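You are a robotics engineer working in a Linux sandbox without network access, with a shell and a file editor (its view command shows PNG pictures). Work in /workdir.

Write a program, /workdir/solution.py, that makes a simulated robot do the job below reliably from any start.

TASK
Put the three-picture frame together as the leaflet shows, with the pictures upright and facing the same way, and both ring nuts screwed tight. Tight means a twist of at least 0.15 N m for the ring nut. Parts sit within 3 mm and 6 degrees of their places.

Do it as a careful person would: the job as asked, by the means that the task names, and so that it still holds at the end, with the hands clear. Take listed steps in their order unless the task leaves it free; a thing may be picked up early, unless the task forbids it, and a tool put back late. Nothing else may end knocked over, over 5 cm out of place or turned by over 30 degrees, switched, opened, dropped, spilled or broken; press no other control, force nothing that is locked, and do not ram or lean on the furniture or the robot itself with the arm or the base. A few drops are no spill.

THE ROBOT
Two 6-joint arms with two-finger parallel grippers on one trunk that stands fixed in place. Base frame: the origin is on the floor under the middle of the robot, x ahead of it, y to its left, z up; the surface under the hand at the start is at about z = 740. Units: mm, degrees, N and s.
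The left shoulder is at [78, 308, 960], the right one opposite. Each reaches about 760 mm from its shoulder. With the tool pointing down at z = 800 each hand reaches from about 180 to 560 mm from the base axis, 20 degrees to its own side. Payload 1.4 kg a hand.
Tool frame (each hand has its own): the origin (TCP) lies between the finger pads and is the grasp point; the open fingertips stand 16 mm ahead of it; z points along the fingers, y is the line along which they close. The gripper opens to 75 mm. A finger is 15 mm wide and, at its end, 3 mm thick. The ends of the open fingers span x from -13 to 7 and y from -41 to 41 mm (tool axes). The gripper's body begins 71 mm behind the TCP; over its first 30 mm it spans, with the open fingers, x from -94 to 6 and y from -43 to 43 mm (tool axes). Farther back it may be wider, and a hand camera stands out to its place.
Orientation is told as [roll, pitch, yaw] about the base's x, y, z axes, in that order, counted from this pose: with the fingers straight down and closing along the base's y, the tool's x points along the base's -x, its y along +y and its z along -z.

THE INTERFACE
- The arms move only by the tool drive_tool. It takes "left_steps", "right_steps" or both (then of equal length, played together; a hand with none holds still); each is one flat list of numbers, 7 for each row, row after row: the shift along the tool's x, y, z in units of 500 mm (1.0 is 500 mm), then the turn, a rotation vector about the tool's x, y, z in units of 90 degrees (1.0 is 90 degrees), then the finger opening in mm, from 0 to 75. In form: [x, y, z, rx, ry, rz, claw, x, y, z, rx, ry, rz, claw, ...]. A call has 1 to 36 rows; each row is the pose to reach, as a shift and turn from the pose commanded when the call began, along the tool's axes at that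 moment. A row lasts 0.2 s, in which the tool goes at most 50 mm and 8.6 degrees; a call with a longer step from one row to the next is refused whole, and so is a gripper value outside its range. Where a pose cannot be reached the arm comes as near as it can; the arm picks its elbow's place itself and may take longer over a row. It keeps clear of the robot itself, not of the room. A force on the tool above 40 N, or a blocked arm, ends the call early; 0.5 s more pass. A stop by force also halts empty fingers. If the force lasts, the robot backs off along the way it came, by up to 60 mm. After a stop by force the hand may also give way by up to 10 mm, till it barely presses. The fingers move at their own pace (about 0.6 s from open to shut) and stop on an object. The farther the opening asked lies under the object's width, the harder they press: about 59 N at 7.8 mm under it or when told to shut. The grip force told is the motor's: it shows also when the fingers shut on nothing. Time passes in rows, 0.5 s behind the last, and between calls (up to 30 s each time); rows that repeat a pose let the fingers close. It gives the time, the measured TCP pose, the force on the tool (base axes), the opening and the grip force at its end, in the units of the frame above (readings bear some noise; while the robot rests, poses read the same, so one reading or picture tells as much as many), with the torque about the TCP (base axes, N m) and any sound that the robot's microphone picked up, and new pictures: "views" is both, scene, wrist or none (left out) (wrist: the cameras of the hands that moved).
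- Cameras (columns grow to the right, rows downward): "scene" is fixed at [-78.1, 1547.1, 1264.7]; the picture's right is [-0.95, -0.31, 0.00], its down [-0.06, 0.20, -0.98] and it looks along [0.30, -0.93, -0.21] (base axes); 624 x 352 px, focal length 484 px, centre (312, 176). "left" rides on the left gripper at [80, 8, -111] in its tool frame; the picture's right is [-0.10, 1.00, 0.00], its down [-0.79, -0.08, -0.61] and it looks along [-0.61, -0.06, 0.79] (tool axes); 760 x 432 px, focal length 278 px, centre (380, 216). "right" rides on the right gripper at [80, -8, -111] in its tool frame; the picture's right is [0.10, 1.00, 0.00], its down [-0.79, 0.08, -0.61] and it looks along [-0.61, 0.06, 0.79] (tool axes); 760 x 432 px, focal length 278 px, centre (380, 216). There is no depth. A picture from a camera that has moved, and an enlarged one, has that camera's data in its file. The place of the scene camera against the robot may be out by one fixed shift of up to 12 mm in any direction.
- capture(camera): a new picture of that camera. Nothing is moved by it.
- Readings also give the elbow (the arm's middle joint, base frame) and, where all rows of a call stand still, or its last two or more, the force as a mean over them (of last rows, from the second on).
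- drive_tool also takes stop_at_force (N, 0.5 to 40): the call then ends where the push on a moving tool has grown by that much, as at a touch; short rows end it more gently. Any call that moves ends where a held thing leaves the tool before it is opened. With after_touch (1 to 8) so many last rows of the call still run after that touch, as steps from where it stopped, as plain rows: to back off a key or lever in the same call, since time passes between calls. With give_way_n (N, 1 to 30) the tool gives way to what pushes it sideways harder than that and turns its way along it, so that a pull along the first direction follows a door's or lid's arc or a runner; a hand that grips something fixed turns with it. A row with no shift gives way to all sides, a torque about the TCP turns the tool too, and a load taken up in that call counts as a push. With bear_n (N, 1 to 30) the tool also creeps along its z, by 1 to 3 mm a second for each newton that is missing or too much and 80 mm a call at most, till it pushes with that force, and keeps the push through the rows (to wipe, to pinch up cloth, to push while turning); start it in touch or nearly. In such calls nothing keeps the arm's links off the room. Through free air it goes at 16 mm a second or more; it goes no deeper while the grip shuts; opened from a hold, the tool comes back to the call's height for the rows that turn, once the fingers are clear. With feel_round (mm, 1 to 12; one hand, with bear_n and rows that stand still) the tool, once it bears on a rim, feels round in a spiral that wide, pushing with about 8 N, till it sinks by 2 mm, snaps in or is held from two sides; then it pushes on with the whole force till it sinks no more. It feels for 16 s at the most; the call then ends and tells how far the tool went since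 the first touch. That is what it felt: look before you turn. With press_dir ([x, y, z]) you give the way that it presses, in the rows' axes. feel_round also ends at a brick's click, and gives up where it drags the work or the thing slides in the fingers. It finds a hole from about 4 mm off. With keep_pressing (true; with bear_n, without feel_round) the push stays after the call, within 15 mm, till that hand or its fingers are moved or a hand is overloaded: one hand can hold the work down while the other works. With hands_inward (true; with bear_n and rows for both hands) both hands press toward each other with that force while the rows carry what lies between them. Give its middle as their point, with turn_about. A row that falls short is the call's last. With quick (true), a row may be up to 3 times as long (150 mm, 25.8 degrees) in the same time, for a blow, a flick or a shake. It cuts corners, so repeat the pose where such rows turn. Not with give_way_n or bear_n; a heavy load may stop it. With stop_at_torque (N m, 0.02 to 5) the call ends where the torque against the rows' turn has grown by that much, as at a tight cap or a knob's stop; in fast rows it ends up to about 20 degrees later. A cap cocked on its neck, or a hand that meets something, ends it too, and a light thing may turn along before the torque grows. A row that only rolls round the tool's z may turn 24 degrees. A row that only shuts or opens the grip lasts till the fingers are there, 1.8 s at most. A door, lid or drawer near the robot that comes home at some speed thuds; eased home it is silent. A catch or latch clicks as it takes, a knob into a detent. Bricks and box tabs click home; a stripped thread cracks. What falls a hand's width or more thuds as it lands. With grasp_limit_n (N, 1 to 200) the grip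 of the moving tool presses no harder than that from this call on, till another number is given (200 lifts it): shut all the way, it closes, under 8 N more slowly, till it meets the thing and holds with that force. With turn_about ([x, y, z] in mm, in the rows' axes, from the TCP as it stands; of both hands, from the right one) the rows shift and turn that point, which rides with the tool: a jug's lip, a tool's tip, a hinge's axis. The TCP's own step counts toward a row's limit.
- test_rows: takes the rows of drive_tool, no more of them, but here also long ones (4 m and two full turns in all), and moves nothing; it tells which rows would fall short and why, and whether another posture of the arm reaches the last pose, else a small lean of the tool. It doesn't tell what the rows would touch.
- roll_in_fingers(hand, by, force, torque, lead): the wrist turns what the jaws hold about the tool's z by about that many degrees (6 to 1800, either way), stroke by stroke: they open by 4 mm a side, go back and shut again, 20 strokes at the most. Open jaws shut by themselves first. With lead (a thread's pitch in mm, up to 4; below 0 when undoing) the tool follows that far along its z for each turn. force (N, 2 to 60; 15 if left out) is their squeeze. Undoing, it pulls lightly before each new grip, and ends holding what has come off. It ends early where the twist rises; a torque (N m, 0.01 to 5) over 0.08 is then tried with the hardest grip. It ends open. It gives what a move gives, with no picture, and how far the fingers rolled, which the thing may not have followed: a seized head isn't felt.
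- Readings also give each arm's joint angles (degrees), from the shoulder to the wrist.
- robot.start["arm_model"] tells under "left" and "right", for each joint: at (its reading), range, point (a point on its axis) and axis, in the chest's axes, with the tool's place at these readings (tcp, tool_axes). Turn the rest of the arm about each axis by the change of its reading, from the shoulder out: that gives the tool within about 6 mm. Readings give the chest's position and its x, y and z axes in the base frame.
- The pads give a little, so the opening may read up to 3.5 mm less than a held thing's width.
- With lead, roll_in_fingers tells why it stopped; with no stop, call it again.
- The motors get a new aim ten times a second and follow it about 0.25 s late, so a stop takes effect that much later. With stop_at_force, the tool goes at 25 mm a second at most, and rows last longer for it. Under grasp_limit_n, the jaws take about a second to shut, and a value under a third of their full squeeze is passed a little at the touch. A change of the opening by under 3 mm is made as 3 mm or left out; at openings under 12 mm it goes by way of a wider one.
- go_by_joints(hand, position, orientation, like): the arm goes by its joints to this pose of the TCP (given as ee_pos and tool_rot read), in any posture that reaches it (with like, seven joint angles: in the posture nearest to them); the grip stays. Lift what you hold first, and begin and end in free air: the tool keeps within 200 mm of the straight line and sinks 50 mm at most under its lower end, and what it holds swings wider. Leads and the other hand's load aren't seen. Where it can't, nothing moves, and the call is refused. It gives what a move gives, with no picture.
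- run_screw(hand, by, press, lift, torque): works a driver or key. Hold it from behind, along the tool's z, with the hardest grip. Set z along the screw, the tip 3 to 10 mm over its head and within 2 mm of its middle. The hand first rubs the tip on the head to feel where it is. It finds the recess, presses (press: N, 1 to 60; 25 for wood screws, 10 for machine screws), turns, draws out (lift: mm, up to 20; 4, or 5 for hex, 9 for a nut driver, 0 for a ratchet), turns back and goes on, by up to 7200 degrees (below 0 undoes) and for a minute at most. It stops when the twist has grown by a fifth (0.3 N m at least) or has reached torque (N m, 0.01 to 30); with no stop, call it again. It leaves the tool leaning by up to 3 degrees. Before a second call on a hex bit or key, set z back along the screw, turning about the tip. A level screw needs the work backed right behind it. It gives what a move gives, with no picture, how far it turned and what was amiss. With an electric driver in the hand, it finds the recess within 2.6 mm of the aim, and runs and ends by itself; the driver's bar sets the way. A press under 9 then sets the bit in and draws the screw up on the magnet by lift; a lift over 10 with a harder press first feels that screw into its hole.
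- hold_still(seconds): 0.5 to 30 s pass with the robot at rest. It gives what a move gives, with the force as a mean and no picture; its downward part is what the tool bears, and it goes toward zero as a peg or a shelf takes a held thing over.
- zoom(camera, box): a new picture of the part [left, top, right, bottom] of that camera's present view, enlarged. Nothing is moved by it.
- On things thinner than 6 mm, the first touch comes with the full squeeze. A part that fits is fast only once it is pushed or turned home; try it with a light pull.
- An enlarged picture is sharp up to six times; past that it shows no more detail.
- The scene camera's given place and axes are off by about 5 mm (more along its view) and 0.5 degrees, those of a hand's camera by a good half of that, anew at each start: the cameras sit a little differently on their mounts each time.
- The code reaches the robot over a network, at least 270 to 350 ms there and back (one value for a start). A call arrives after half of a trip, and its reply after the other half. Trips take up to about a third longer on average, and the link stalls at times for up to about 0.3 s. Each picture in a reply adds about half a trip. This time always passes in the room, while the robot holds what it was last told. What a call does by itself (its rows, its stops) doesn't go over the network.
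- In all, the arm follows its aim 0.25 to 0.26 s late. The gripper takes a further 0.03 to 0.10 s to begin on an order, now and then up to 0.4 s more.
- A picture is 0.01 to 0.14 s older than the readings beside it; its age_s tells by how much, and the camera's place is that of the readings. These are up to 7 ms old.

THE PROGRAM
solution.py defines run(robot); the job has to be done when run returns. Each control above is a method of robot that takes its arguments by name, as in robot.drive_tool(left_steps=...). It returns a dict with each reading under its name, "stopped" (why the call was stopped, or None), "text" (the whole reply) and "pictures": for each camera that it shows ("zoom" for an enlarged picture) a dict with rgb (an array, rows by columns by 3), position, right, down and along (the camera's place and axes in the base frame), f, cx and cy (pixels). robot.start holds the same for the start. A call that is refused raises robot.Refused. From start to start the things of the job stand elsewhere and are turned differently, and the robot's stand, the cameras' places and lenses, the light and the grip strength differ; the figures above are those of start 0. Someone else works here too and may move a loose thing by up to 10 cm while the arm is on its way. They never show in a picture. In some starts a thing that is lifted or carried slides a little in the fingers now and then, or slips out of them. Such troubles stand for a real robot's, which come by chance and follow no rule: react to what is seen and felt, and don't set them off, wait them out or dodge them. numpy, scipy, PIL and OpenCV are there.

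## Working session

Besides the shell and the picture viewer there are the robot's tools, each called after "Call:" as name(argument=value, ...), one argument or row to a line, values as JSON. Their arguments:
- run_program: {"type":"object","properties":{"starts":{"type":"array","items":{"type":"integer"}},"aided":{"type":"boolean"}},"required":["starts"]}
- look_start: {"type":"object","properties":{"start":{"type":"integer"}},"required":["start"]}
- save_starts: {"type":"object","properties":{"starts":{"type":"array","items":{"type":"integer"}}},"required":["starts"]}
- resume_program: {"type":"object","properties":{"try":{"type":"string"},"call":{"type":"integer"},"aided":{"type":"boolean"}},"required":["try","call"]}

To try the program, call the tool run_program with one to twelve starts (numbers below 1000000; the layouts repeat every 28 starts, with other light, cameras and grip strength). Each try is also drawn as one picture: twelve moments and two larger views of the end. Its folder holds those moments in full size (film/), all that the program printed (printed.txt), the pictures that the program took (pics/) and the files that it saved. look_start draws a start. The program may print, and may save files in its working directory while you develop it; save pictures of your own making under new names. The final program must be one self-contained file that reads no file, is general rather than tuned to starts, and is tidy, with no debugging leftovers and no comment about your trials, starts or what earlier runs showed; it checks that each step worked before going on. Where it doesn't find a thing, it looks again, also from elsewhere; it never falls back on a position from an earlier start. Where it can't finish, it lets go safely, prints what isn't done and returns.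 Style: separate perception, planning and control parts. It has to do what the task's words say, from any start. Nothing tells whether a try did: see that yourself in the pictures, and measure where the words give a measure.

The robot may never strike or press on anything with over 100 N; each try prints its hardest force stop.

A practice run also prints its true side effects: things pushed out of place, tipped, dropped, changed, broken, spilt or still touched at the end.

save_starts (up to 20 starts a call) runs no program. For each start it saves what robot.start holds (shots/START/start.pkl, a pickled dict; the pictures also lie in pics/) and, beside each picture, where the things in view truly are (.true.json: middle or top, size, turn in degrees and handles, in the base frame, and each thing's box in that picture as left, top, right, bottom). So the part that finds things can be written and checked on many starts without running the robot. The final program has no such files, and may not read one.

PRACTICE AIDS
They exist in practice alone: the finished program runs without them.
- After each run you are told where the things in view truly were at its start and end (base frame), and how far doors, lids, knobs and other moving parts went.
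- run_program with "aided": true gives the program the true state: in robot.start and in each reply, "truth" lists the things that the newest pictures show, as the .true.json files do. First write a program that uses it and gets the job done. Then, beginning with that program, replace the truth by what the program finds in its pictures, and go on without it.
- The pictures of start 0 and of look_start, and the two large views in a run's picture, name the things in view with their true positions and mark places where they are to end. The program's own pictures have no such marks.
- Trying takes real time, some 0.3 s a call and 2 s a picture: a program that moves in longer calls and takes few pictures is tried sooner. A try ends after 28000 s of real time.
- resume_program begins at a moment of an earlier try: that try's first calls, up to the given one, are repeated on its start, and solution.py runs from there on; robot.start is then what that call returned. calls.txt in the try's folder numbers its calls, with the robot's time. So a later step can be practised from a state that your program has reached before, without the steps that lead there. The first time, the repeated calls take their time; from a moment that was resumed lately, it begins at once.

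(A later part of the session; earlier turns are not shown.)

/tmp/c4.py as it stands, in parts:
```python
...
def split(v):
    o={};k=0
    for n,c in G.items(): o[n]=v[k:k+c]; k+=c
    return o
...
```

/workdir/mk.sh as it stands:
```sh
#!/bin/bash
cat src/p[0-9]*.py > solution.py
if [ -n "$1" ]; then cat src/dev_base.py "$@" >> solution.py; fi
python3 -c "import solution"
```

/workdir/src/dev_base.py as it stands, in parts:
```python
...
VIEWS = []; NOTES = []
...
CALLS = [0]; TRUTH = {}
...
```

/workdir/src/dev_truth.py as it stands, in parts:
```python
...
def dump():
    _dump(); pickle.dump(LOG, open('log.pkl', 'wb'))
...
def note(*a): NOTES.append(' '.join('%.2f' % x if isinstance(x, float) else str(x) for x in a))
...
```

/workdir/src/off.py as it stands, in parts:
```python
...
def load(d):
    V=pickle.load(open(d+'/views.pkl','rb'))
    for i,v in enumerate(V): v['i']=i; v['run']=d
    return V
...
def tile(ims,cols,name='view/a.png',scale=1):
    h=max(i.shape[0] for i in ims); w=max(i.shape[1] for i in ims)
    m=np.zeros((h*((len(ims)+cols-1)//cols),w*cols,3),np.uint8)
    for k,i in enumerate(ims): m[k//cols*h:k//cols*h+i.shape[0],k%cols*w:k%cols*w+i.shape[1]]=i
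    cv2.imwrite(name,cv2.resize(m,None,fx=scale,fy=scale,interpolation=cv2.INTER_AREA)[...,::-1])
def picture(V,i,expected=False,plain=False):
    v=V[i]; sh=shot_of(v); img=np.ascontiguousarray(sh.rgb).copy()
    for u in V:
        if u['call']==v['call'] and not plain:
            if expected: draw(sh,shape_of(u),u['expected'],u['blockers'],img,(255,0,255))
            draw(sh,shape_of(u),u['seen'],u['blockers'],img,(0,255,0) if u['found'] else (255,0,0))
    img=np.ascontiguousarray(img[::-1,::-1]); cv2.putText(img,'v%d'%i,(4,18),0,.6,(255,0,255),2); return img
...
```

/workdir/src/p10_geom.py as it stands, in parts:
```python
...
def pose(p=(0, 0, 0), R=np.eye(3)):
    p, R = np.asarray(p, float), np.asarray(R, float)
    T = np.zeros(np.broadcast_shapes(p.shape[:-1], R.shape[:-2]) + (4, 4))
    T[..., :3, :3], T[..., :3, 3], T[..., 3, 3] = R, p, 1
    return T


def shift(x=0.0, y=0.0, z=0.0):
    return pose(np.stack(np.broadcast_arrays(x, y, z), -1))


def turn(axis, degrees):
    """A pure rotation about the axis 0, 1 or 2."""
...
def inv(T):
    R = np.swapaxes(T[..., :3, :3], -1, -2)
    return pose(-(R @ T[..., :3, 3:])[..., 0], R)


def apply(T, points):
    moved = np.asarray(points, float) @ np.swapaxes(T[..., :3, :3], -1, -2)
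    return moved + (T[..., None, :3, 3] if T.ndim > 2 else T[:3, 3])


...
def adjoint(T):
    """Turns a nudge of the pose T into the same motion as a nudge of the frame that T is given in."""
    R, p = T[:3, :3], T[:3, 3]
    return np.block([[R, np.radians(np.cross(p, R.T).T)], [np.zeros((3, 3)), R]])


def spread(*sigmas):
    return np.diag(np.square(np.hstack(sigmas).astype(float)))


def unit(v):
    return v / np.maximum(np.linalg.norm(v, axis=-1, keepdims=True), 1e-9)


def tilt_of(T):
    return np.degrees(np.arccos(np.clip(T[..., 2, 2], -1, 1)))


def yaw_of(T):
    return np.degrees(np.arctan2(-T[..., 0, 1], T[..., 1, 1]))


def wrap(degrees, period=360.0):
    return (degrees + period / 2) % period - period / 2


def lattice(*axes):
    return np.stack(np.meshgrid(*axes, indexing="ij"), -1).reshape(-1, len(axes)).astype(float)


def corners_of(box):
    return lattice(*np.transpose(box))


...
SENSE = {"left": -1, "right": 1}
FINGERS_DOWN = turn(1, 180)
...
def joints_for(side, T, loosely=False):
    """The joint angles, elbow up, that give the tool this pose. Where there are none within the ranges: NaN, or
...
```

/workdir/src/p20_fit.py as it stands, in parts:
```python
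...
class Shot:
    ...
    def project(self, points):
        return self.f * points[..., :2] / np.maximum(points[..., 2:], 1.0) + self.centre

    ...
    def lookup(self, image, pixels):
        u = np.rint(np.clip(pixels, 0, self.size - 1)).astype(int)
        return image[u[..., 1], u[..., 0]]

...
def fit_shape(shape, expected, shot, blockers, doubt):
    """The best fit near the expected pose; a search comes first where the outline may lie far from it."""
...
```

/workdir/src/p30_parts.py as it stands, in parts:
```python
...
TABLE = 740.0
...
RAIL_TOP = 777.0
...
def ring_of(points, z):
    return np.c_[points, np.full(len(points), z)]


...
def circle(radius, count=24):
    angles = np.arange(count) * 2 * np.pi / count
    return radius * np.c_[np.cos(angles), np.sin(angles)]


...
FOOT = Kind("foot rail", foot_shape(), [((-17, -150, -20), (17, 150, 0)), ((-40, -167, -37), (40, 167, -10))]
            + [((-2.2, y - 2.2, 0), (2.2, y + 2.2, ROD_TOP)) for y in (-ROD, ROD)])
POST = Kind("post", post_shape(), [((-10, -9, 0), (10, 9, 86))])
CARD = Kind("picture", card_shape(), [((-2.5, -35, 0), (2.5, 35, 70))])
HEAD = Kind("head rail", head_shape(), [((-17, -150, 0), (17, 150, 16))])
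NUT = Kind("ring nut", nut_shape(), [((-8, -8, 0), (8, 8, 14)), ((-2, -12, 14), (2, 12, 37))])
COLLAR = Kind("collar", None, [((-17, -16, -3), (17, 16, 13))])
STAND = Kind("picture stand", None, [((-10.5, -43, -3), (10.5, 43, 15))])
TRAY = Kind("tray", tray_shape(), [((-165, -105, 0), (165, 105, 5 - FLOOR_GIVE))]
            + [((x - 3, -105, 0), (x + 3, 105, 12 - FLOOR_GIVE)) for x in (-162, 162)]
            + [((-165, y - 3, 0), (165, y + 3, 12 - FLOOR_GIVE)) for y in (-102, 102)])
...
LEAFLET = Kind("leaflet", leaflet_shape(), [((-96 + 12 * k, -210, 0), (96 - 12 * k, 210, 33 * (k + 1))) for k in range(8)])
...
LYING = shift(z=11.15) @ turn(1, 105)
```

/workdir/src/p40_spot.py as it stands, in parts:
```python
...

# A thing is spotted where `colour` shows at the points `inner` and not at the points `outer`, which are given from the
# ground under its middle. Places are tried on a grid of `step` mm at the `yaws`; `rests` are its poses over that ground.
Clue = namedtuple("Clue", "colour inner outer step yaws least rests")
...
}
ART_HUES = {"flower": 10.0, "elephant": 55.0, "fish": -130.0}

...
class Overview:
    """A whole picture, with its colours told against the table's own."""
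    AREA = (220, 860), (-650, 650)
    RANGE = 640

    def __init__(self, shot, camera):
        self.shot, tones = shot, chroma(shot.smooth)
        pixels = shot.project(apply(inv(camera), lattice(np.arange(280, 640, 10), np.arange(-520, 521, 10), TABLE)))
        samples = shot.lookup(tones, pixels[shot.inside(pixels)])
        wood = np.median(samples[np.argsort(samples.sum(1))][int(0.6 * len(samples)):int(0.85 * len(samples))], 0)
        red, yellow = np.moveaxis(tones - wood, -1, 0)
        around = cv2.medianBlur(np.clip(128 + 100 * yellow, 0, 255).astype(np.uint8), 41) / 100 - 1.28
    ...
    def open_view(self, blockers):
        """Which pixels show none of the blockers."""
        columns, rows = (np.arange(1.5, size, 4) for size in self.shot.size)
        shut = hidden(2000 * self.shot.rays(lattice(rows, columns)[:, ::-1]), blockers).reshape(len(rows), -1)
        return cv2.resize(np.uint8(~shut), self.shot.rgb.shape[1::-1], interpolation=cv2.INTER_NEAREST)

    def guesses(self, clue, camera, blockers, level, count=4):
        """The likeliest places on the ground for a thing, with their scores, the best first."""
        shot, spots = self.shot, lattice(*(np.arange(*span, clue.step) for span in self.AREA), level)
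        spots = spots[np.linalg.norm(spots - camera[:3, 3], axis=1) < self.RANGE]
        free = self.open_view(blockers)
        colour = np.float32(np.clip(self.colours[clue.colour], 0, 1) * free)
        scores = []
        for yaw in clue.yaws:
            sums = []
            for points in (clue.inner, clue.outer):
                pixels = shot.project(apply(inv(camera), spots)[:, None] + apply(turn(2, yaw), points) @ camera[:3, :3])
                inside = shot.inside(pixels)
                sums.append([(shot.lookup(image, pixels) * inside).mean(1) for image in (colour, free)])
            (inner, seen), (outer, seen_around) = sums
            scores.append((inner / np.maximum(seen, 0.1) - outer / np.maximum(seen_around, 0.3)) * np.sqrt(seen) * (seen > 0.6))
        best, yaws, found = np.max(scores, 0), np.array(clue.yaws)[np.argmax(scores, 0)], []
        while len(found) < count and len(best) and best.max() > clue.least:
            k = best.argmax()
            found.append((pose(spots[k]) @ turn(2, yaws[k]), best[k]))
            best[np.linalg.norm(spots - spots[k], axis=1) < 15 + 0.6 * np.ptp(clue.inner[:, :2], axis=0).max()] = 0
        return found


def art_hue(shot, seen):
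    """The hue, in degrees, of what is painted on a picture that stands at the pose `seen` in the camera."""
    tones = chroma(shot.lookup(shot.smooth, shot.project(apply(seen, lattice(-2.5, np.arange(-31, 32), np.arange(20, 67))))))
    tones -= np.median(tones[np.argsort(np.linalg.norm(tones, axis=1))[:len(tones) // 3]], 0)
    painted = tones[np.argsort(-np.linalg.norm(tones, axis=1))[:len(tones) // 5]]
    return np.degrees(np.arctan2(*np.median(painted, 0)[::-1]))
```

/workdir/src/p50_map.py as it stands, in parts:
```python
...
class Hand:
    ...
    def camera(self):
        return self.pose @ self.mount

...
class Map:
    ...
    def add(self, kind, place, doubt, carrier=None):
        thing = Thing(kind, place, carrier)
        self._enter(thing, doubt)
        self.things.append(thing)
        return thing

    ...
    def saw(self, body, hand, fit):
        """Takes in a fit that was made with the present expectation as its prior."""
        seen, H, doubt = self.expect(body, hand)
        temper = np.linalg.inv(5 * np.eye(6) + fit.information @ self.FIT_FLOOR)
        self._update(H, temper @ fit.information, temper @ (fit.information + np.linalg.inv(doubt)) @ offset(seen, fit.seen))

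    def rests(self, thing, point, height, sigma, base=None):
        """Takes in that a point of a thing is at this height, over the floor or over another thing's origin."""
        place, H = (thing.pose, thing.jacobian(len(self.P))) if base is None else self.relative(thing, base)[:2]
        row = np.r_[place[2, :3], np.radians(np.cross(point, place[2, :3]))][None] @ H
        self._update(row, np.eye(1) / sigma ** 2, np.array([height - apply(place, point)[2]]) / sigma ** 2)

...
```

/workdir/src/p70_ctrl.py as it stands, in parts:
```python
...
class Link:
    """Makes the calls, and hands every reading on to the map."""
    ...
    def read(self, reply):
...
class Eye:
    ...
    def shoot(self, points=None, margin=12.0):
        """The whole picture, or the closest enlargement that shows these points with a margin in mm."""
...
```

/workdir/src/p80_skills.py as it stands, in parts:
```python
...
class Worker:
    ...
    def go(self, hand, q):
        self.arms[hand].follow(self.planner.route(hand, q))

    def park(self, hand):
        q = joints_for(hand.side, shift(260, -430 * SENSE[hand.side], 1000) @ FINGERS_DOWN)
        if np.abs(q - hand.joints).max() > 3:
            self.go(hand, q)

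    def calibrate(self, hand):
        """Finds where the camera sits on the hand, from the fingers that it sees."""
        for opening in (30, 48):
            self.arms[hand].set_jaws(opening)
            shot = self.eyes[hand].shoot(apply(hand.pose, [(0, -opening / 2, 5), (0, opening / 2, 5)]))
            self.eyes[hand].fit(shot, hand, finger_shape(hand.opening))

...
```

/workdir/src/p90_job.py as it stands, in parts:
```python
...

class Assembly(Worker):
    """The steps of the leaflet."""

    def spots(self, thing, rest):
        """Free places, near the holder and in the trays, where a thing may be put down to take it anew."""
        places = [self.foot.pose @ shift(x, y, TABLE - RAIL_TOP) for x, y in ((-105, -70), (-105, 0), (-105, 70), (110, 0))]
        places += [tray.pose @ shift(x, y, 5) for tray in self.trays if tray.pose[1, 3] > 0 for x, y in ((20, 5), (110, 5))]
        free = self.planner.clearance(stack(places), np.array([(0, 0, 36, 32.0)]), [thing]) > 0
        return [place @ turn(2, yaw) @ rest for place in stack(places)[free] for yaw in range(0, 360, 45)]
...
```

```bash
cd /workdir; cat > src/p85_survey.py <<'E'
# ======================================================================================================================
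# Control: taking stock of the table
# ======================================================================================================================

class Surveyor(Worker):
    """Looks over the table, from one outlook after another, till all things of the job are on the map."""
    STOCK = {FOOT: 1, TRAY: 2, LEAFLET: 1, HEAD: 1, POST: 4, CARD: 3, NUT: 2}
    # For the left hand, and mirrored for the right one: the TCP's place, its forward lean and its yaw.
    OUTLOOKS = (((330, 90, 1010, 18, -10), (300, 340, 1020, 12, 0), (350, 280, 1000, 28, 0)),
                ((420, 200, 960, 15, -20), (280, 430, 980, 25, -15), (430, 300, 960, 20, 0)),
                ((270, 200, 990, 0, 0), (360, 20, 980, 10, -25), (300, 480, 1000, 10, 20), (400, 420, 980, 30, 10)))

    def every(self, kind):
        return [thing for thing in self.world.things if thing.kind is kind]

    def missing(self):
        return [kind for kind, count in self.STOCK.items() if len(self.every(kind)) < count]

    def survey(self):
        for outlooks in self.OUTLOOKS:
            for hand in self.hands:
                for x, y, z, lean, yaw in outlooks:
                    if self.missing() or outlooks is self.OUTLOOKS[0]:
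                        side = -SENSE[hand.side]
                        self.go(hand, joints_for(hand.side, shift(x, side * y, z) @ turn(2, side * yaw) @ turn(1, -lean) @ FINGERS_DOWN))
                        self.scan(hand)
                self.park(hand)

    def scan(self, hand):
        """Checks the large things that are known in the hand's whole picture, and looks for the missing ones."""
        shot = self.eyes[hand].shoot()
        for kind in (FOOT, HEAD, POST, TRAY, LEAFLET):
            for thing in self.every(kind):
                if np.linalg.norm(thing.pose[:3, 3] - hand.camera[:3, 3]) < Overview.RANGE:
                    self.eyes[hand].fit(shot, thing)
        overview = Overview(shot, hand.camera)
        for kind in self.missing():
            tried = []
            while kind in self.missing() and len(tried) < 8:
                ground = self.guess(hand, overview, kind, tried)
                if ground is None:
                    break
                tried.append(ground)
                self.discover(hand, kind, ground)

    def guess(self, hand, overview, kind, tried):
        """The likeliest place for a thing that is neither tried nor taken by a known thing."""
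        back = inv(hand.camera)
        blockers = self.world.blockers(hand)[:2] + [(back @ thing.pose, thing.kind.bounds, 3.0) for thing in self.world.things if thing.kind is not TRAY]
        taken = tried + [thing.pose for thing in self.every(kind) if kind is TRAY]
        return overview.guess(CLUES[kind], hand.camera, blockers, TABLE + 5 * (kind not in (FOOT, TRAY, LEAFLET)), taken)

    def level(self, kind, ground):
        """The height of what a thing at this place stands on, and how sure that is."""
        if kind in (FOOT, TRAY, LEAFLET):
            return TABLE, 0.3 if kind is FOOT else 2.0
        within = any(np.all(np.abs(apply(inv(tray.pose), ground[:3, 3])[:2]) < (155, 95)) for tray in self.every(TRAY))
        return (TABLE + 5, 2.0 if kind is NUT else 0.5) if within else (TABLE + 2, 3.0)

    def discover(self, hand, kind, ground):
        """Looks closely at a place where a thing may be, and puts the thing on the map if its outline is there."""
        eye, clue = self.eyes[hand], CLUES[kind]
        shot = eye.shoot(np.concatenate([apply(ground @ rest, corners_of(box)) for rest in clue.rests for box in kind.bounds]), 12)
        ray = unit(apply(inv(ground), hand.camera[:3, 3]))
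        doubt = spread([clue.step + 1] * 3, clue.sway, clue.sway, clue.spin) + np.pad(12 ** 2 * np.outer(ray, ray), (0, 3))
        blockers, fits = self.world.blockers(hand), []
        for rest in clue.rests:
            lever = adjoint(inv(rest))
            fits.append(fit_shape(kind.shape, inv(hand.camera) @ ground @ rest, shot, blockers, lever @ doubt @ lever.T))
            fits[-1].information = fits[-1].information + np.linalg.inv(lever @ doubt @ lever.T)
        fit, rest = max(zip(fits, clue.rests), key=lambda pair: pair[0].support * pair[0].pieces / (pair[0].pieces + 10))
        seen = hand.camera @ fit.seen @ inv(rest)
        note_discovery(hand, kind, shot, ground, fit, fits, seen, blockers)
        if fit.support < clue.support or fit.pieces < 15:
            return
        (height, give), eye_at = self.level(kind, seen), hand.camera[:3, 3]
        ground = pose(eye_at + (seen[:3, 3] - eye_at) * (height - eye_at[2]) / (seen[2, 3] - eye_at[2])) @ turn(2, yaw_of(seen))
        lever, tilt = adjoint(inv(rest)), {NUT: 7.0, FOOT: 0.1, TRAY: 0.5, LEAFLET: 2.0}.get(kind, 0.4)
        thing = self.world.add(kind, ground @ rest, lever @ spread(80, 80, give, tilt, tilt, 30) @ lever.T)
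        self.world.saw(thing, hand, fit)
        if kind in (POST, CARD):
            self.world.add(COLLAR if kind is POST else STAND, np.eye(4), 1e-4 * np.eye(6), thing)
        if kind is CARD:
            thing.hue = art_hue(shot, fit.seen)
            note('    hue', thing.hue)
        eye.fit(shot, thing)


E
python3 - <<'E'
s=open('src/p40_spot.py').read()
a=s.index('# A thing is spotted'); b=s.index('ART_HUES')
s=s[:a]+'''class Clue:
    """A thing is spotted where `colour` shows at the points `inner` and not at the points `outer`, which are given from
    the ground under its middle. Places are tried on a grid of `step` mm at the `yaws`, from `nearest` mm ahead on.
    `rests` are the thing's possible poses over that ground, which may be off by `sway` and `spin` degrees.
    A place needs a score of `least`, and the outline that is then fitted there needs this much `support`."""

    def __init__(self, colour, inner, outer, rests, least, support, step=3, yaws=(0,), sway=3.0, spin=3.0, nearest=220):
        self.colour, self.inner, self.outer, self.rests, self.least, self.support = colour, inner, outer, rests, least, support
        self.step, self.yaws, self.sway, self.spin, self.nearest = step, yaws, sway, spin, nearest


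def rail_clue(height, yaws, rest):
    along = np.linspace(-144, 144, 19)
    outer = np.r_[lattice((-34, 34), along[::3], height), lattice((-8, 0, 8), (-170, -160, 160, 170), height)]
    return Clue("red", lattice((-10, 10), along, height), outer, [rest], 0.7, 0.55, step=7, yaws=yaws)


def tray_rim(out):
    return np.r_[lattice((-165 - out, 165 + out), np.linspace(-90, 90, 6), 8), lattice(np.linspace(-140, 140, 8), (-105 - out, 105 + out), 8)]


CLUES = {
    FOOT: rail_clue(RAIL_TOP - TABLE, range(-24, 25, 3), shift(z=RAIL_TOP - TABLE)),
    HEAD: rail_clue(14, range(0, 180, 4), np.eye(4)),
    TRAY: Clue("pale", tray_rim(-12), tray_rim(15), [np.eye(4)], 0.65, 0.5, step=10, yaws=range(-90, 90, 5)),
    LEAFLET: Clue("pale", np.r_[lattice(-90, np.linspace(-195, 195, 9), 10), lattice(-76, np.linspace(-195, 195, 9), 50)],
                  np.r_[lattice(-110, np.linspace(-195, 195, 9), 0), lattice(-90, (-250, -230, 230, 250), (10, 30))],
                  [np.eye(4)], 0.55, 0.5, step=10, yaws=range(-24, 25, 4), nearest=600),
    POST: Clue("teal", lattice((-5, 5), (-5, 5), np.linspace(20, 82, 5)), lattice(0, 0, (-12, -6, 108, 116)),
               [turn(2, yaw) for yaw in range(0, 180, 45)], 0.75, 0.6, spin=15),
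    CARD: Clue("art", lattice(0, np.linspace(-16, 16, 5), np.linspace(24, 48, 4)), lattice(0, (-32, 32), (25, 45, 65)),
               [turn(2, yaw) for yaw in (-25, 0, 25)], 0.3, 0.55, spin=10),
    NUT: Clue("brass", lattice((-8, -3, 3, 8), (-8, -3, 3, 8), 9), ring_of(circle(30, 10), 9),
              [turn(2, yaw) @ shift(x=-14) @ LYING for yaw in range(0, 360, 40)] + [turn(2, yaw) for yaw in range(0, 180, 45)],
              0.25, 0.6, sway=6, spin=15),
}
'''+s[b:]
a=s.index('    def guesses('); b=s.index('def art_hue')
s=s[:a]+'''    def guess(self, clue, camera, blockers, level, taken):
        """The likeliest place on the ground for a thing, away from the places `taken`; None if there is none."""
        shot, spots = self.shot, lattice(np.arange(clue.nearest, 900, clue.step), np.arange(-650, 650, clue.step), level)
        spots = spots[np.linalg.norm(spots - camera[:3, 3], axis=1) < self.RANGE + np.ptp(clue.inner[:, 1]) / 2]
        for place in taken:
            spots = spots[np.linalg.norm((spots - place[:3, 3])[:, :2], axis=1) > 12 + 0.5 * np.ptp(clue.inner[:, :2], axis=0).max()]
        free = self.open_view(blockers)
        colour = np.float32(np.clip(self.colours[clue.colour], 0, 1) * free)
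        best, least = None, clue.least
        for yaw in clue.yaws:
            sums = []
            for points in (clue.inner, clue.outer):
                pixels = shot.project(apply(inv(camera), spots)[:, None] + apply(turn(2, yaw), points) @ camera[:3, :3])
                inside = shot.inside(pixels)
                sums.append([(shot.lookup(image, pixels) * inside).mean(1) for image in (colour, free)])
            (inner, seen), (outer, seen_around) = sums
            scores = (inner / np.maximum(seen, 0.1) - outer / np.maximum(seen_around, 0.3)) * np.sqrt(seen) * (seen > 0.6)
            if len(scores) and scores.max() > least:
                best, least = pose(spots[scores.argmax()]) @ turn(2, yaw), scores.max()
        SCORE[0] = least
        return best


'''+s[b:]
s=s.replace("    AREA = (220, 860), (-650, 650)\n    RANGE = 640","    RANGE = 580")
open('src/p40_spot.py','w').write(s)
s=open('src/p90_job.py').read()
s=s.replace("class Assembly(Worker)","class Assembly(Surveyor)")
open('src/p90_job.py','w').write(s)
E
cat >> src/dev_truth.py <<'E'
SCORE = [0]
NAMES = {'foot rail': 'foot rail', 'leaflet': 'leaflet', 'tray': 'tray', 'head rail': 'head rail', 'post': 'grooved post', 'picture': ' picture', 'ring nut': 'ring nut'}
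def note_discovery(hand, kind, shot, ground, fit, fits, seen, blockers):
    shot.jpg = cv2.imencode('.jpg', shot.rgb[..., ::-1], [1, 97, cv2.IMWRITE_JPEG_SAMPLING_FACTOR, cv2.IMWRITE_JPEG_SAMPLING_FACTOR_444])[1]
    VIEWS.append(dict(jpg=shot.jpg, f=shot.f, cx=shot.centre[0] + .5, cy=shot.centre[1] + .5, name=kind.name, side=hand.side, expected=inv(hand.camera) @ ground @ CLUES[kind].rests[0], doubt=np.eye(6), blockers=blockers,
                      seen=fit.seen, support=fit.support, found=True, opening=hand.opening, camera=hand.camera, reading=hand.reading.copy(), call=CALLS[0], ground=ground))
    tr = [t for t in TRUTH.get('last', []) if t['name'].endswith(NAMES[kind.name])]
    t = min(tr, key=lambda t: np.hypot(*(ground[:2, 3] - t['centre'][:2]))) if tr else None
    note('D v%d' % (len(VIEWS) - 1), hand.side[0], kind.name, 'score %.2f' % SCORE[0], 'sup', np.sort([f.support for f in fits])[::-1][:3], fit.pieces, 'at %d,%d' % tuple(ground[:2, 3]),
         'tilt %.0f' % tilt_of(seen), 'dz %.0f' % (seen[2, 3] - ground[2, 3]), 'true %.0f' % np.hypot(*(ground[:2, 3] - t['centre'][:2])) if t else '')
ALL = {}
_call2 = Link.call
def call_truth(self, control, **k):
    r = _call2(self, control, **k)
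    for t in r.get('truth') or []: ALL[t['name'], tuple(t['centre'])] = t
    return r
Link.call = call_truth
def report(w):
    for th in w.world.things:
        if th.kind.name in NAMES:
            c = apply(th.pose, th.kind.middle); tr = [t for t in ALL.values() if t['name'].endswith(NAMES[th.kind.name])]
            t = min(tr, key=lambda t: np.hypot(*(c[:2] - t['centre'][:2]))) if tr else None
            if t: note('R', th.kind.name, c - t['centre'], 'yaw %.0f' % wrap(yaw_of(th.pose) - t['yaw'] - 90, 180), 'tilt %.0f/%d' % (tilt_of(th.pose), t['tilt']), t['name'][:14] if th.kind is CARD else '', '%.0f' % th.hue if th.kind is CARD else '')
            else: note('R', th.kind.name, c, yaw_of(th.pose))
    note('R missing', [k.name for k in w.missing()])
E
cat > src/dev_survey.py <<'E'
def AGAIN(attempt): return False
def run(robot):
  try:
    w = Assembly(robot)
    for h in w.hands: w.park(h); w.calibrate(h)
    w.survey(); report(w)
  except Exception: traceback.print_exc()
  finally: dump()
E
./mk.sh src/dev_truth.py src/dev_survey.py; cat src/off.py | head -60
```

```text
import sys,pickle,glob
exec(''.join(open(f).read() for f in sorted(glob.glob('/workdir/src/p[0-9]*.py'))))
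np.set_printoptions(precision=2,suppress=True,linewidth=200)
def load(d):
    V=pickle.load(open(d+'/views.pkl','rb'))
    for i,v in enumerate(V): v['i']=i; v['run']=d
    return V
def shot_of(v): return Shot(dict(rgb=cv2.imdecode(v['jpg'],1)[...,::-1],f=v['f'],cx=v['cx'],cy=v['cy']))
def shape_of(v):
    if v['name']=='fingers': return finger_shape(v['opening'])
    return next(k for k in globals().values() if isinstance(k,Kind) and k.name==v['name']).shape
def draw(shot,shape,seen,bl,img=None,col=(0,255,0)):
    if img is None: img=np.ascontiguousarray(shot.rgb).copy()
    for e in shot.project(apply(seen,visible_pieces(shape,seen,shot,bl,8)[0])):
        cv2.line(img,tuple(np.rint(e[0]*16).astype(int)),tuple(np.rint(e.mean(0)*16).astype(int)),col,1,cv2.LINE_AA,4)
    return img
def tile(ims,cols,name='view/a.png',scale=1):
    h=max(i.shape[0] for i in ims); w=max(i.shape[1] for i in ims)
    m=np.zeros((h*((len(ims)+cols-1)//cols),w*cols,3),np.uint8)
    for k,i in enumerate(ims): m[k//cols*h:k//cols*h+i.shape[0],k%cols*w:k%cols*w+i.shape[1]]=i
    cv2.imwrite(name,cv2.resize(m,None,fx=scale,fy=scale,interpolation=cv2.INTER_AREA)[...,::-1])
def picture(V,i,expected=False,plain=False):
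    v=V[i]; sh=shot_of(v); img=np.ascontiguousarray(sh.rgb).copy()
    for u in V:
        if u['call']==v['call'] and not plain:
            if expected: draw(sh,shape_of(u),u['expected'],u['blockers'],img,(255,0,255))
            draw(sh,shape_of(u),u['seen'],u['blockers'],img,(0,255,0) if u['found'] else (255,0,0))
    img=np.ascontiguousarray(img[::-1,::-1]); cv2.putText(img,'v%d'%i,(4,18),0,.6,(255,0,255),2); return img
def bundle(make,G,free,views,rounds=3,give=1.0,tight=0.3):
    G=dict(G); nf=len(free)
    for it in range(rounds):
        H=np.zeros((nf,nf)); b=np.zeros(nf); tot=[]; sup=[]
        for v in views:
            sh=make(G,v); shs=[make({**G,k:G[k]+1e-3},v) for k in free]
            shot=v.setdefault('shot',None) or shot_of(v); v['shot']=shot; S=v.get('spread',np.eye(6)*25)
            f=refine(sh,v['seen'],shot,v['blockers'],S,v.get('prior',v['seen']),(give,0.5)); v['seen']=seen=f.seen; sup.append(f.support); v['support']=f.support
            pc,ti=visible_pieces(sh,seen,shot,v['blockers'])
            if len(pc)<8: continue
            ends=shot.project(apply(seen,pc)); n=outward(ends); per=shot.f/apply(seen,pc.mean(1))[:,2]
            wh,st=edge_candidates(shot,ends,ti,int(np.clip(2*np.median(per),3,30))); noise=np.hypot(.35,.08*per)
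            w=st*np.exp(-.5*(wh/((5 if it<rounds-2 else 3)*noise[:,None]))**2); k=w.argmax(1); i=np.arange(len(k)); r=wh[i,k]; w=w[i,k]/noise**2
            J=np.zeros((len(r),nf+6)); J[:,-6:]=pixel_jacobian(shot,seen,pc.mean(1),n)
            for j,s2 in enumerate(shs):
                p2,_=visible_pieces(s2,seen,shot,v['blockers'])
                if len(p2)==len(pc): J[:,j]=np.clip(((shot.project(apply(seen,p2)).mean(1)-ends.mean(1))*n).sum(1)/1e-3,-30,30)
            tot.append(np.sqrt((w*r*r/per**2).sum()/w.sum()))
            A=J.T@(w[:,None]*J); c=J.T@(w*r); Si=np.linalg.inv(S); K=np.linalg.inv(A[-6:,-6:]+Si); c6=c[-6:]+Si@offset(seen,v.get('prior',seen))
            H+=A[:-6,:-6]-A[:-6,-6:]@K@A[-6:,:-6]; b+=c[:-6]-A[:-6,-6:]@K@c6
        H+=np.eye(nf)*tight; x=np.linalg.solve(H,b); sd=np.sqrt(np.diag(np.linalg.inv(H)))
        for j,k in enumerate(free): G[k]+=x[j]
        if it in(0,rounds-1): print('rms mm %.3f sup %.3f'%(np.mean(tot),np.mean(sup)),' '.join('%s=%.2f(%.2f)'%(k,G[k],sd[j]) for j,k in enumerate(free)))
    return G
if __name__=='__main__' and sys.argv[0].endswith('off.py'):
    a=sys.argv[1:]; flags=[x for x in a if x[0]=='-']; a=[x for x in a if x[0]!='-']; V=load(a[0]); ids=[int(x) for x in a[1:]]
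    tile([picture(V,i,'-e' in flags,'-p' in flags) for i in ids],1 if len(ids)==1 else 2 if len(ids)<=4 else 3,scale=1 if len(ids)==1 else 0.9 if len(ids)<=4 else 0.62)
```

Call:
run_program(
  starts=[7,12],
  aided=true,
)

```text
start 7: the program ran to its end; ended at 78 s after 41 calls; force stops 0; side effects: none; picture: runs/028_start7/film.png
truly, at the start (base frame, mm): grooved post middle [400.0, 240.0, 788.0], turned -90.0 degrees; grooved post middle [400.0, 150.0, 788.0], turned -90.0 degrees; grooved post middle [470.0, 240.0, 788.0], turned -90.0 degrees; grooved post middle [470.0, 150.0, 788.0], turned -90.0 degrees; small flower picture middle [512.0, -500.0, 780.0], turned -90.0 degrees; small elephant picture middle [412.0, -500.0, 780.0], turned -90.0 degrees; small fish picture middle [612.0, -499.0, 780.0], turned -90.0 degrees; head rail middle [511.0, -402.0, 753.0], turned 0.0 degrees; ring nut middle [570.0, 240.0, 763.0], turned -90.0 degrees; ring nut middle [664.0, 75.0, 746.0], turned -66.0 degrees; small picture tray middle [512.0, -464.0, 749.0], turned -90.0 degrees; frame post tray middle [500.0, 190.0, 748.0], turned -90.0 degrees
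truly, at the end (base frame, mm): grooved post middle [400.0, 240.0, 788.0], turned -90.0 degrees; grooved post middle [400.0, 150.0, 788.0], turned -90.0 degrees; grooved post middle [470.0, 240.0, 788.0], turned -90.0 degrees; grooved post middle [470.0, 150.0, 788.0], turned -90.0 degrees; small flower picture middle [512.0, -500.0, 780.0], turned -90.0 degrees; small elephant picture middle [412.0, -500.0, 780.0], turned -90.0 degrees; small fish picture middle [612.0, -499.0, 780.0], turned -90.0 degrees; head rail middle [511.0, -402.0, 753.0], turned 0.0 degrees; ring nut middle [570.0, 240.0, 763.0], turned -90.0 degrees; ring nut middle [664.0, 75.0, 746.0], turned -66.0 degrees; small picture tray middle [512.0, -464.0, 749.0], turned -90.0 degrees; frame post tray middle [500.0, 190.0, 748.0], turned -90.0 degrees

start 12: the program ran to its end; ended at 82 s after 41 calls; force stops 0; side effects: none; picture: runs/028_start12/film.png
truly, at the start (base frame, mm): grooved post middle [392.0, 292.0, 788.0], turned -93.0 degrees; grooved post middle [387.0, 202.0, 788.0], turned -93.0 degrees; grooved post middle [461.0, 289.0, 788.0], turned -93.0 degrees; grooved post middle [457.0, 199.0, 788.0], turned -93.0 degrees; small flower picture middle [493.0, -476.0, 780.0], turned -90.0 degrees; small elephant picture middle [393.0, -476.0, 780.0], turned -90.0 degrees; small fish picture middle [593.0, -476.0, 780.0], turned -90.0 degrees; head rail middle [493.0, -378.0, 753.0], turned 0.0 degrees; ring nut middle [622.0, 204.0, 751.0], turned 82.0 degrees; ring nut middle [637.0, 62.0, 746.0], turned 117.0 degrees; small picture tray middle [493.0, -440.0, 749.0], turned -90.0 degrees; frame post tray middle [489.0, 237.0, 748.0], turned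 -93.0 degrees
truly, at the end (base frame, mm): grooved post middle [392.0, 292.0, 788.0], turned -93.0 degrees; grooved post middle [387.0, 202.0, 788.0], turned -93.0 degrees; grooved post middle [461.0, 289.0, 788.0], turned -93.0 degrees; grooved post middle [457.0, 199.0, 788.0], turned -93.0 degrees; small flower picture middle [493.0, -476.0, 780.0], turned -90.0 degrees; small elephant picture middle [393.0, -476.0, 780.0], turned -90.0 degrees; small fish picture middle [593.0, -476.0, 780.0], turned -90.0 degrees; head rail middle [493.0, -378.0, 753.0], turned 0.0 degrees; ring nut middle [622.0, 204.0, 751.0], turned 82.0 degrees; ring nut middle [637.0, 62.0, 746.0], turned 117.0 degrees; small picture tray middle [493.0, -440.0, 749.0], turned -90.0 degrees; frame post tray middle [489.0, 237.0, 748.0], turned -93.0 degrees
```

```bash
cd /workdir; cat runs/028*/printed.txt; W=150 ./nt 028_start7 028_start12
```

```text
== 028_start7
D v4 l foot rail score 0.93 sup [0.99] 113 at 514,-111 tilt 2 dz -6 true 19
D v6 l tray score 0.88 sup [0.77] 31 at 520,190 tilt 3 dz -4 true 20
D v8 l leaflet score 0.78 sup [0.99] 15 at 860,-140 tilt 6 dz -11 
D v10 l head rail score 0.85 sup [0.90] 70 at 521,-384 tilt 1 dz -2 true 21
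D v12 l post score 1.00 sup [0.82 0.81 0.51] 50 at 391,247 tilt 3 dz -5 true 11
D v14 l post score 1.00 sup [0.71 0.71 0.67] 55 at 463,157 tilt 2 dz 2 true 10
D v16 l post score 1.00 sup [0.82 0.82 0.51] 51 at 460,247 tilt 3 dz -4 true 12
D v18 l post score 0.95 sup [0.71 0.71 0.71] 49 at 391,154 tilt 2 dz -1 true 10
D v20 l picture score 0.44 sup [0.77 0.42 0.38] 19 at 262,-179 tilt 10 dz -69 true 354
    hue 66.69645
D v22 l ring nut score 0.73 sup [0.90 0.90 0.90] 46 at 568,256 tilt 2 dz 4 true 16
D v24 l ring nut score 0.54 sup [0.92 0.87 0.87] 29 at 655,88 tilt 13 dz -3 true 16
D v31 l picture score 0.44 sup [0.48 0.32 0.22] 17 at 247,-23 tilt 13 dz 26 true 505
D v44 r picture score 0.61 sup [0.86 0.79 0.73] 18 at 520,-500 tilt 3 dz -8 true 8
    hue 2.138534
D v48 r tray score 0.85 sup [0.92] 44 at 510,-460 tilt 1 dz 1 true 4
D v50 r picture score 0.64 sup [0.93 0.92 0.92] 18 at 613,-488 tilt 2 dz 15 true 11
    hue -122.33281
R foot rail [-2.21 5.24 -8.30] yaw 0 tilt 0/0  
R tray [-6.94 9.49 -4.21] yaw -0 tilt 0/0  
R leaflet [844.12 -139.41 868.98] -3.30
R head rail [-1.44 7.00 0.23] yaw 1 tilt 2/0  
R post [-3.98 10.24 0.18] yaw -1 tilt 2/0  
R post [-3.54 7.67 -0.59] yaw 1 tilt 1/0  
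R post [-3.02 10.97 -0.66] yaw -1 tilt 2/0  
R post [-3.05 7.23 -0.16] yaw -1 tilt 1/0  
R picture [-129.12 291.65 -25.15] yaw -0 tilt 7/0 small elephant 67
R ring nut [-11.34 8.91 3.40] yaw 1 tilt 2/0  
R ring nut [-13.10 11.26 2.48] yaw 2 tilt 102/102  
R picture [16.72 -11.46 -14.92] yaw 1 tilt 2/0 small flower p 2
R tray [3.67 6.17 -9.38] yaw 1 tilt 1/0  
R picture [-7.77 11.77 1.34] yaw 3 tilt 2/0 small fish pic -122
R missing []
== 028_start12
D v4 l foot rail score 0.86 sup [0.99] 113 at 479,-76 tilt 4 dz -22 true 65
D v6 l tray score 0.83 sup [0.89] 30 at 520,240 tilt 1 dz -8 true 31
D v8 l leaflet score 0.71 sup [1.00] 10 at 850,-120 tilt 1 dz 1 
D v9 l head rail score 0.75 sup [0.90] 67 at 493,-384 tilt 1 dz 0 true 6
D v11 l post score 1.00 sup [0.80 0.80 0.58] 49 at 406,199 tilt 3 dz -4 true 19
D v13 l post score 1.00 sup [0.90 0.86 0.56] 40 at 406,292 tilt 1 dz 1 true 14
D v15 l post score 1.00 sup [0.77 0.74 0.70] 51 at 463,196 tilt 4 dz -3 true 7
D v17 l post score 1.00 sup [0.76 0.76 0.67] 49 at 463,289 tilt 4 dz 0 true 2
D v19 l ring nut score 0.84 sup [0.81 0.81 0.81] 42 at 631,58 tilt 1 dz -4 true 7
D v21 l ring nut score 0.80 sup [0.82 0.81 0.81] 41 at 622,202 tilt 1 dz 0 true 2
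D v33 l leaflet score 0.93 sup [0.99] 31 at 830,-70 tilt 11 dz -11 
D v41 r picture score 0.68 sup [0.70 0.64 0.49] 28 at 481,-494 tilt 2 dz -8 true 22
    hue 2.432661
D v43 r picture score 0.33 sup [0.57 0.57 0.55] 32 at 562,-461 tilt 7 dz 7 true 34
    hue -122.185356
D v47 r tray score 0.85 sup [0.94] 46 at 470,-450 tilt 1 dz 4 true 25
D v49 r picture score 0.40 sup [0.83 0.78 0.77] 35 at 373,-482 tilt 1 dz -2 true 21
    hue 41.156204
R foot rail [-8.65 -8.69 -7.84] yaw -1 tilt 0/0  
R tray [0.68 -0.42 -3.16] yaw -1 tilt 1/0  
R head rail [-15.40 -8.50 3.05] yaw -1 tilt 1/0  
R post [3.21 -0.49 -0.93] yaw -3 tilt 2/0  
R post [2.56 1.55 -0.14] yaw -2 tilt 1/0  
R post [6.09 -1.69 -1.86] yaw -2 tilt 3/0  
R post [6.70 1.12 -0.60] yaw -3 tilt 3/0  
R ring nut [-6.17 -8.58 1.55] yaw -0 tilt 106/105  
R ring nut [-1.15 -7.08 0.70] yaw -2 tilt 106/105  
R leaflet [830.74 -80.13 869.22] 10.07
R picture [-6.16 -24.10 -9.28] yaw -3 tilt 2/0 small flower p 2
R picture [-28.88 3.69 8.64] yaw 6 tilt 5/0 small fish pic -122
R tray [-18.22 -8.48 -0.89] yaw -1 tilt 0/0  
R picture [-13.82 -7.90 -0.33] yaw -1 tilt 1/0 small elephant 41
R missing []
```

```bash
cd /workdir; grep '^  v' runs/028_start12/notes.txt | cut -c1-150 | sed -n 5,60p; python3 src/off.py runs/028_start12 11 15 41 43 49 33
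```

```text
  v5 l foot rail z3.0 sup 0.98 111 LOST [1.99 -1.30 1.72 -0.30 -0.34 -0.26] sd [1.10 1.00 0.70 0.20 0.30 0.20] 0.2s
  v7 l tray z1.4 sup 0.90 30  [1.99 0.32 -1.18 0.35 0.11 0.08] sd [2.10 0.40 1.10 0.30 0.40 0.20] 0.0s
  v10 l head rail z3.0 sup 0.90 67  [0.48 0.16 0.25 0.03 -0.22 -0.06] sd [1.60 0.60 1.00 0.20 0.30 0.30] 0.0s
  v12 l post z4.3 sup 0.86 40  [-0.01 0.06 -0.52 0.03 0.13 0.10] sd [0.40 0.30 0.90 0.20 0.20 0.40] 0.0s
  v14 l post z4.2 sup 0.92 36  [0.12 0.08 0.28 -0.10 0.01 0.06] sd [0.50 0.50 0.70 0.20 0.20 0.40] 0.0s
  v16 l post z5.0 sup 0.79 41  [-0.37 -0.09 -1.33 0.08 -0.16 -0.12] sd [0.40 0.20 0.70 0.10 0.20 0.40] 0.0s
  v18 l post z4.9 sup 0.83 39  [-0.37 -0.32 -0.04 -0.06 0.12 0.16] sd [0.40 0.40 0.60 0.20 0.20 0.40] 0.0s
  v20 l ring nut z6.0 sup 0.81 42  [0.22 -0.23 0.40 -0.05 -0.05 0.02] sd [1.50 1.40 2.50 0.70 0.50 1.00] 0.0s
  v22 l ring nut z6.0 sup 0.81 41  [-0.64 -0.46 -1.21 -0.13 0.13 -0.07] sd [1.10 0.80 2.10 0.60 0.40 1.00] 0.0s
  v23 l post z1.0 sup 0.81 19  [-2.53 -16.28 -0.59 -1.78 0.56 -0.08] sd [5.10 4.90 3.30 0.60 0.50 0.40] 0.2s
  v24 l post z1.0 sup 0.79 23  [-0.51 -0.40 1.40 -0.49 0.16 -0.13] sd [1.50 1.10 2.10 0.40 0.40 0.40] 0.1s
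  v25 l post z1.0 sup 0.70 18  [-0.03 0.78 -3.29 0.04 -0.64 -0.16] sd [1.00 0.80 1.90 0.40 0.40 0.40] 0.1s
  v26 l post z1.0 sup 0.84 18  [0.47 -1.31 -0.83 -0.55 0.16 -0.22] sd [1.10 0.80 1.70 0.40 0.40 0.40] 0.0s
  v27 l tray z1.0 sup 0.97 36  [-11.86 2.00 8.17 -0.18 -0.51 0.11] sd [1.90 0.70 1.60 0.40 0.40 0.30] 0.1s
  v28 l post z1.0 sup 0.83 18  [2.30 -3.78 0.80 -0.68 0.13 0.09] sd [2.70 1.70 1.70 0.30 0.40 0.40] 0.2s
  v29 l post z1.0 sup 0.90 17  [-0.42 0.39 -0.15 -0.13 0.06 0.18] sd [1.00 0.60 1.20 0.30 0.30 0.40] 0.0s
  v30 l post z1.0 sup 0.72 23  [0.34 0.23 -0.89 0.24 -0.37 -0.01] sd [0.80 0.50 1.00 0.20 0.30 0.40] 0.0s
  v31 l post z1.0 sup 0.85 20  [0.42 -0.66 -0.16 -0.32 0.06 0.20] sd [0.90 0.50 1.00 0.20 0.30 0.30] 0.0s
  v32 l tray z1.0 sup 0.85 24  [-3.15 1.02 3.16 0.19 0.65 0.25] sd [0.80 0.40 0.80 0.20 0.20 0.20] 0.1s
  v34 l leaflet z2.7 sup 0.99 31  [9.44 -9.39 -0.67 -0.33 0.01 -1.17] sd [5.60 5.30 2.50 0.40 0.20 0.60] 0.1s
  v35 r foot rail z1.0 sup 0.94 65  [15.27 29.02 9.31 2.22 -0.69 2.39] sd [18.20 17.10 13.70 2.10 2.20 1.90] 0.6s
  v36 r head rail z1.0 sup 0.88 35  [0.14 -0.45 -2.50 -1.80 0.10 -0.91] sd [1.30 1.80 2.10 0.70 0.50 0.50] 0.2s
  v37 r post z1.0 sup 0.86 18  [-1.84 -0.62 -1.56 -0.07 -0.22 0.12] sd [1.70 0.80 1.80 0.20 0.30 0.40] 0.1s
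  v38 r post z1.0 sup 0.80 18  [-3.12 -1.86 -4.83 0.52 -0.05 -0.40] sd [0.80 0.80 1.10 0.20 0.30 0.30] 0.1s
  v39 r post z1.0 sup 0.57 18  [0.71 -0.41 -0.64 0.19 -0.10 -0.09] sd [0.50 0.60 0.70 0.20 0.30 0.30] 0.0s
  v40 r tray z1.0 sup 0.66 26  [-2.69 -2.32 1.04 0.56 0.33 0.17] sd [0.70 0.60 0.80 0.20 0.30 0.10] 0.1s
  v42 r picture z4.8 sup 0.77 16  [0.26 -0.59 -0.50 -0.19 0.09 -0.10] sd [1.00 1.30 1.40 0.20 0.20 0.20] 0.0s
  v44 r picture z5.7 sup 0.59 23  [2.26 -3.07 -1.73 0.70 0.57 -0.53] sd [1.10 1.40 0.80 0.20 0.30 0.20] 0.1s
  v45 r foot rail z1.0 sup 0.87 55  [-2.20 -0.17 -5.12 -0.29 0.87 0.35] sd [3.70 4.40 4.20 0.60 0.60 0.30] 0.4s
  v46 r head rail z1.0 sup 0.96 36  [-0.60 -0.13 -0.14 0.02 0.35 -0.42] sd [1.10 1.60 1.70 0.30 0.30 0.30] 0.1s
  v48 r tray z2.1 sup 0.94 46  [-0.18 0.03 0.28 0.17 0.08 0.00] sd [0.30 0.20 0.50 0.30 0.20 0.10] 0.0s
  v50 r picture z5.8 sup 0.84 29  [-0.01 -0.15 -0.61 -0.01 0.35 -0.06] sd [0.70 0.50 0.80 0.30 0.40 0.30] 0.0s
  v51 r foot rail z1.0 sup 0.92 74  [-0.08 1.10 1.01 0.18 0.23 0.03] sd [2.50 1.60 2.20 0.30 0.40 0.30] 0.4s
  v52 r head rail z1.0 sup 0.63 38  [-0.15 0.07 -1.05 -0.09 0.00 -0.17] sd [0.50 1.00 1.00 0.20 0.30 0.20] 0.1s
  v53 r tray z1.0 sup 0.93 19  [1.11 0.68 0.41 -0.28 -0.31 0.08] sd [1.00 0.30 0.80 0.20 0.20 0.10] 0.1s
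```

View /workdir/view/a.png

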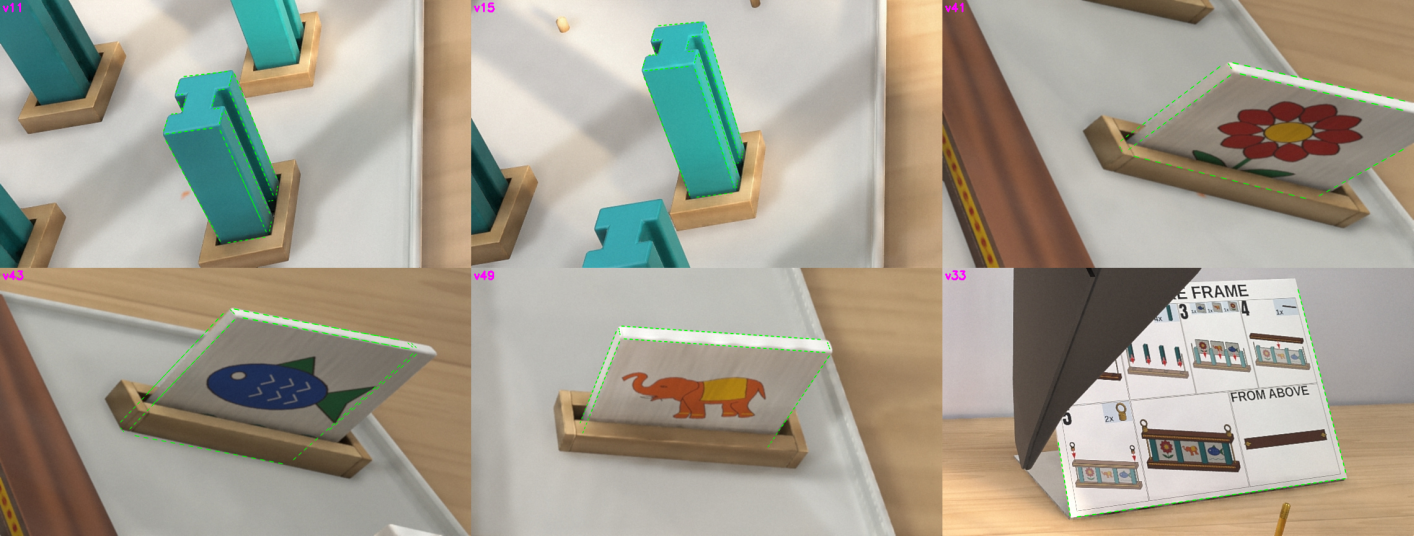

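```bash
cd /workdir; python3 - <<'E'
exec(open('src/off.py').read().split("if __name__")[0])
A=load('runs/028_start12'); B=load('runs/028_start7')
tile([picture(A,7),picture(A,48),picture(B,48),picture(B,20)],2,scale=0.9)
E
```

```text
(no output)
```

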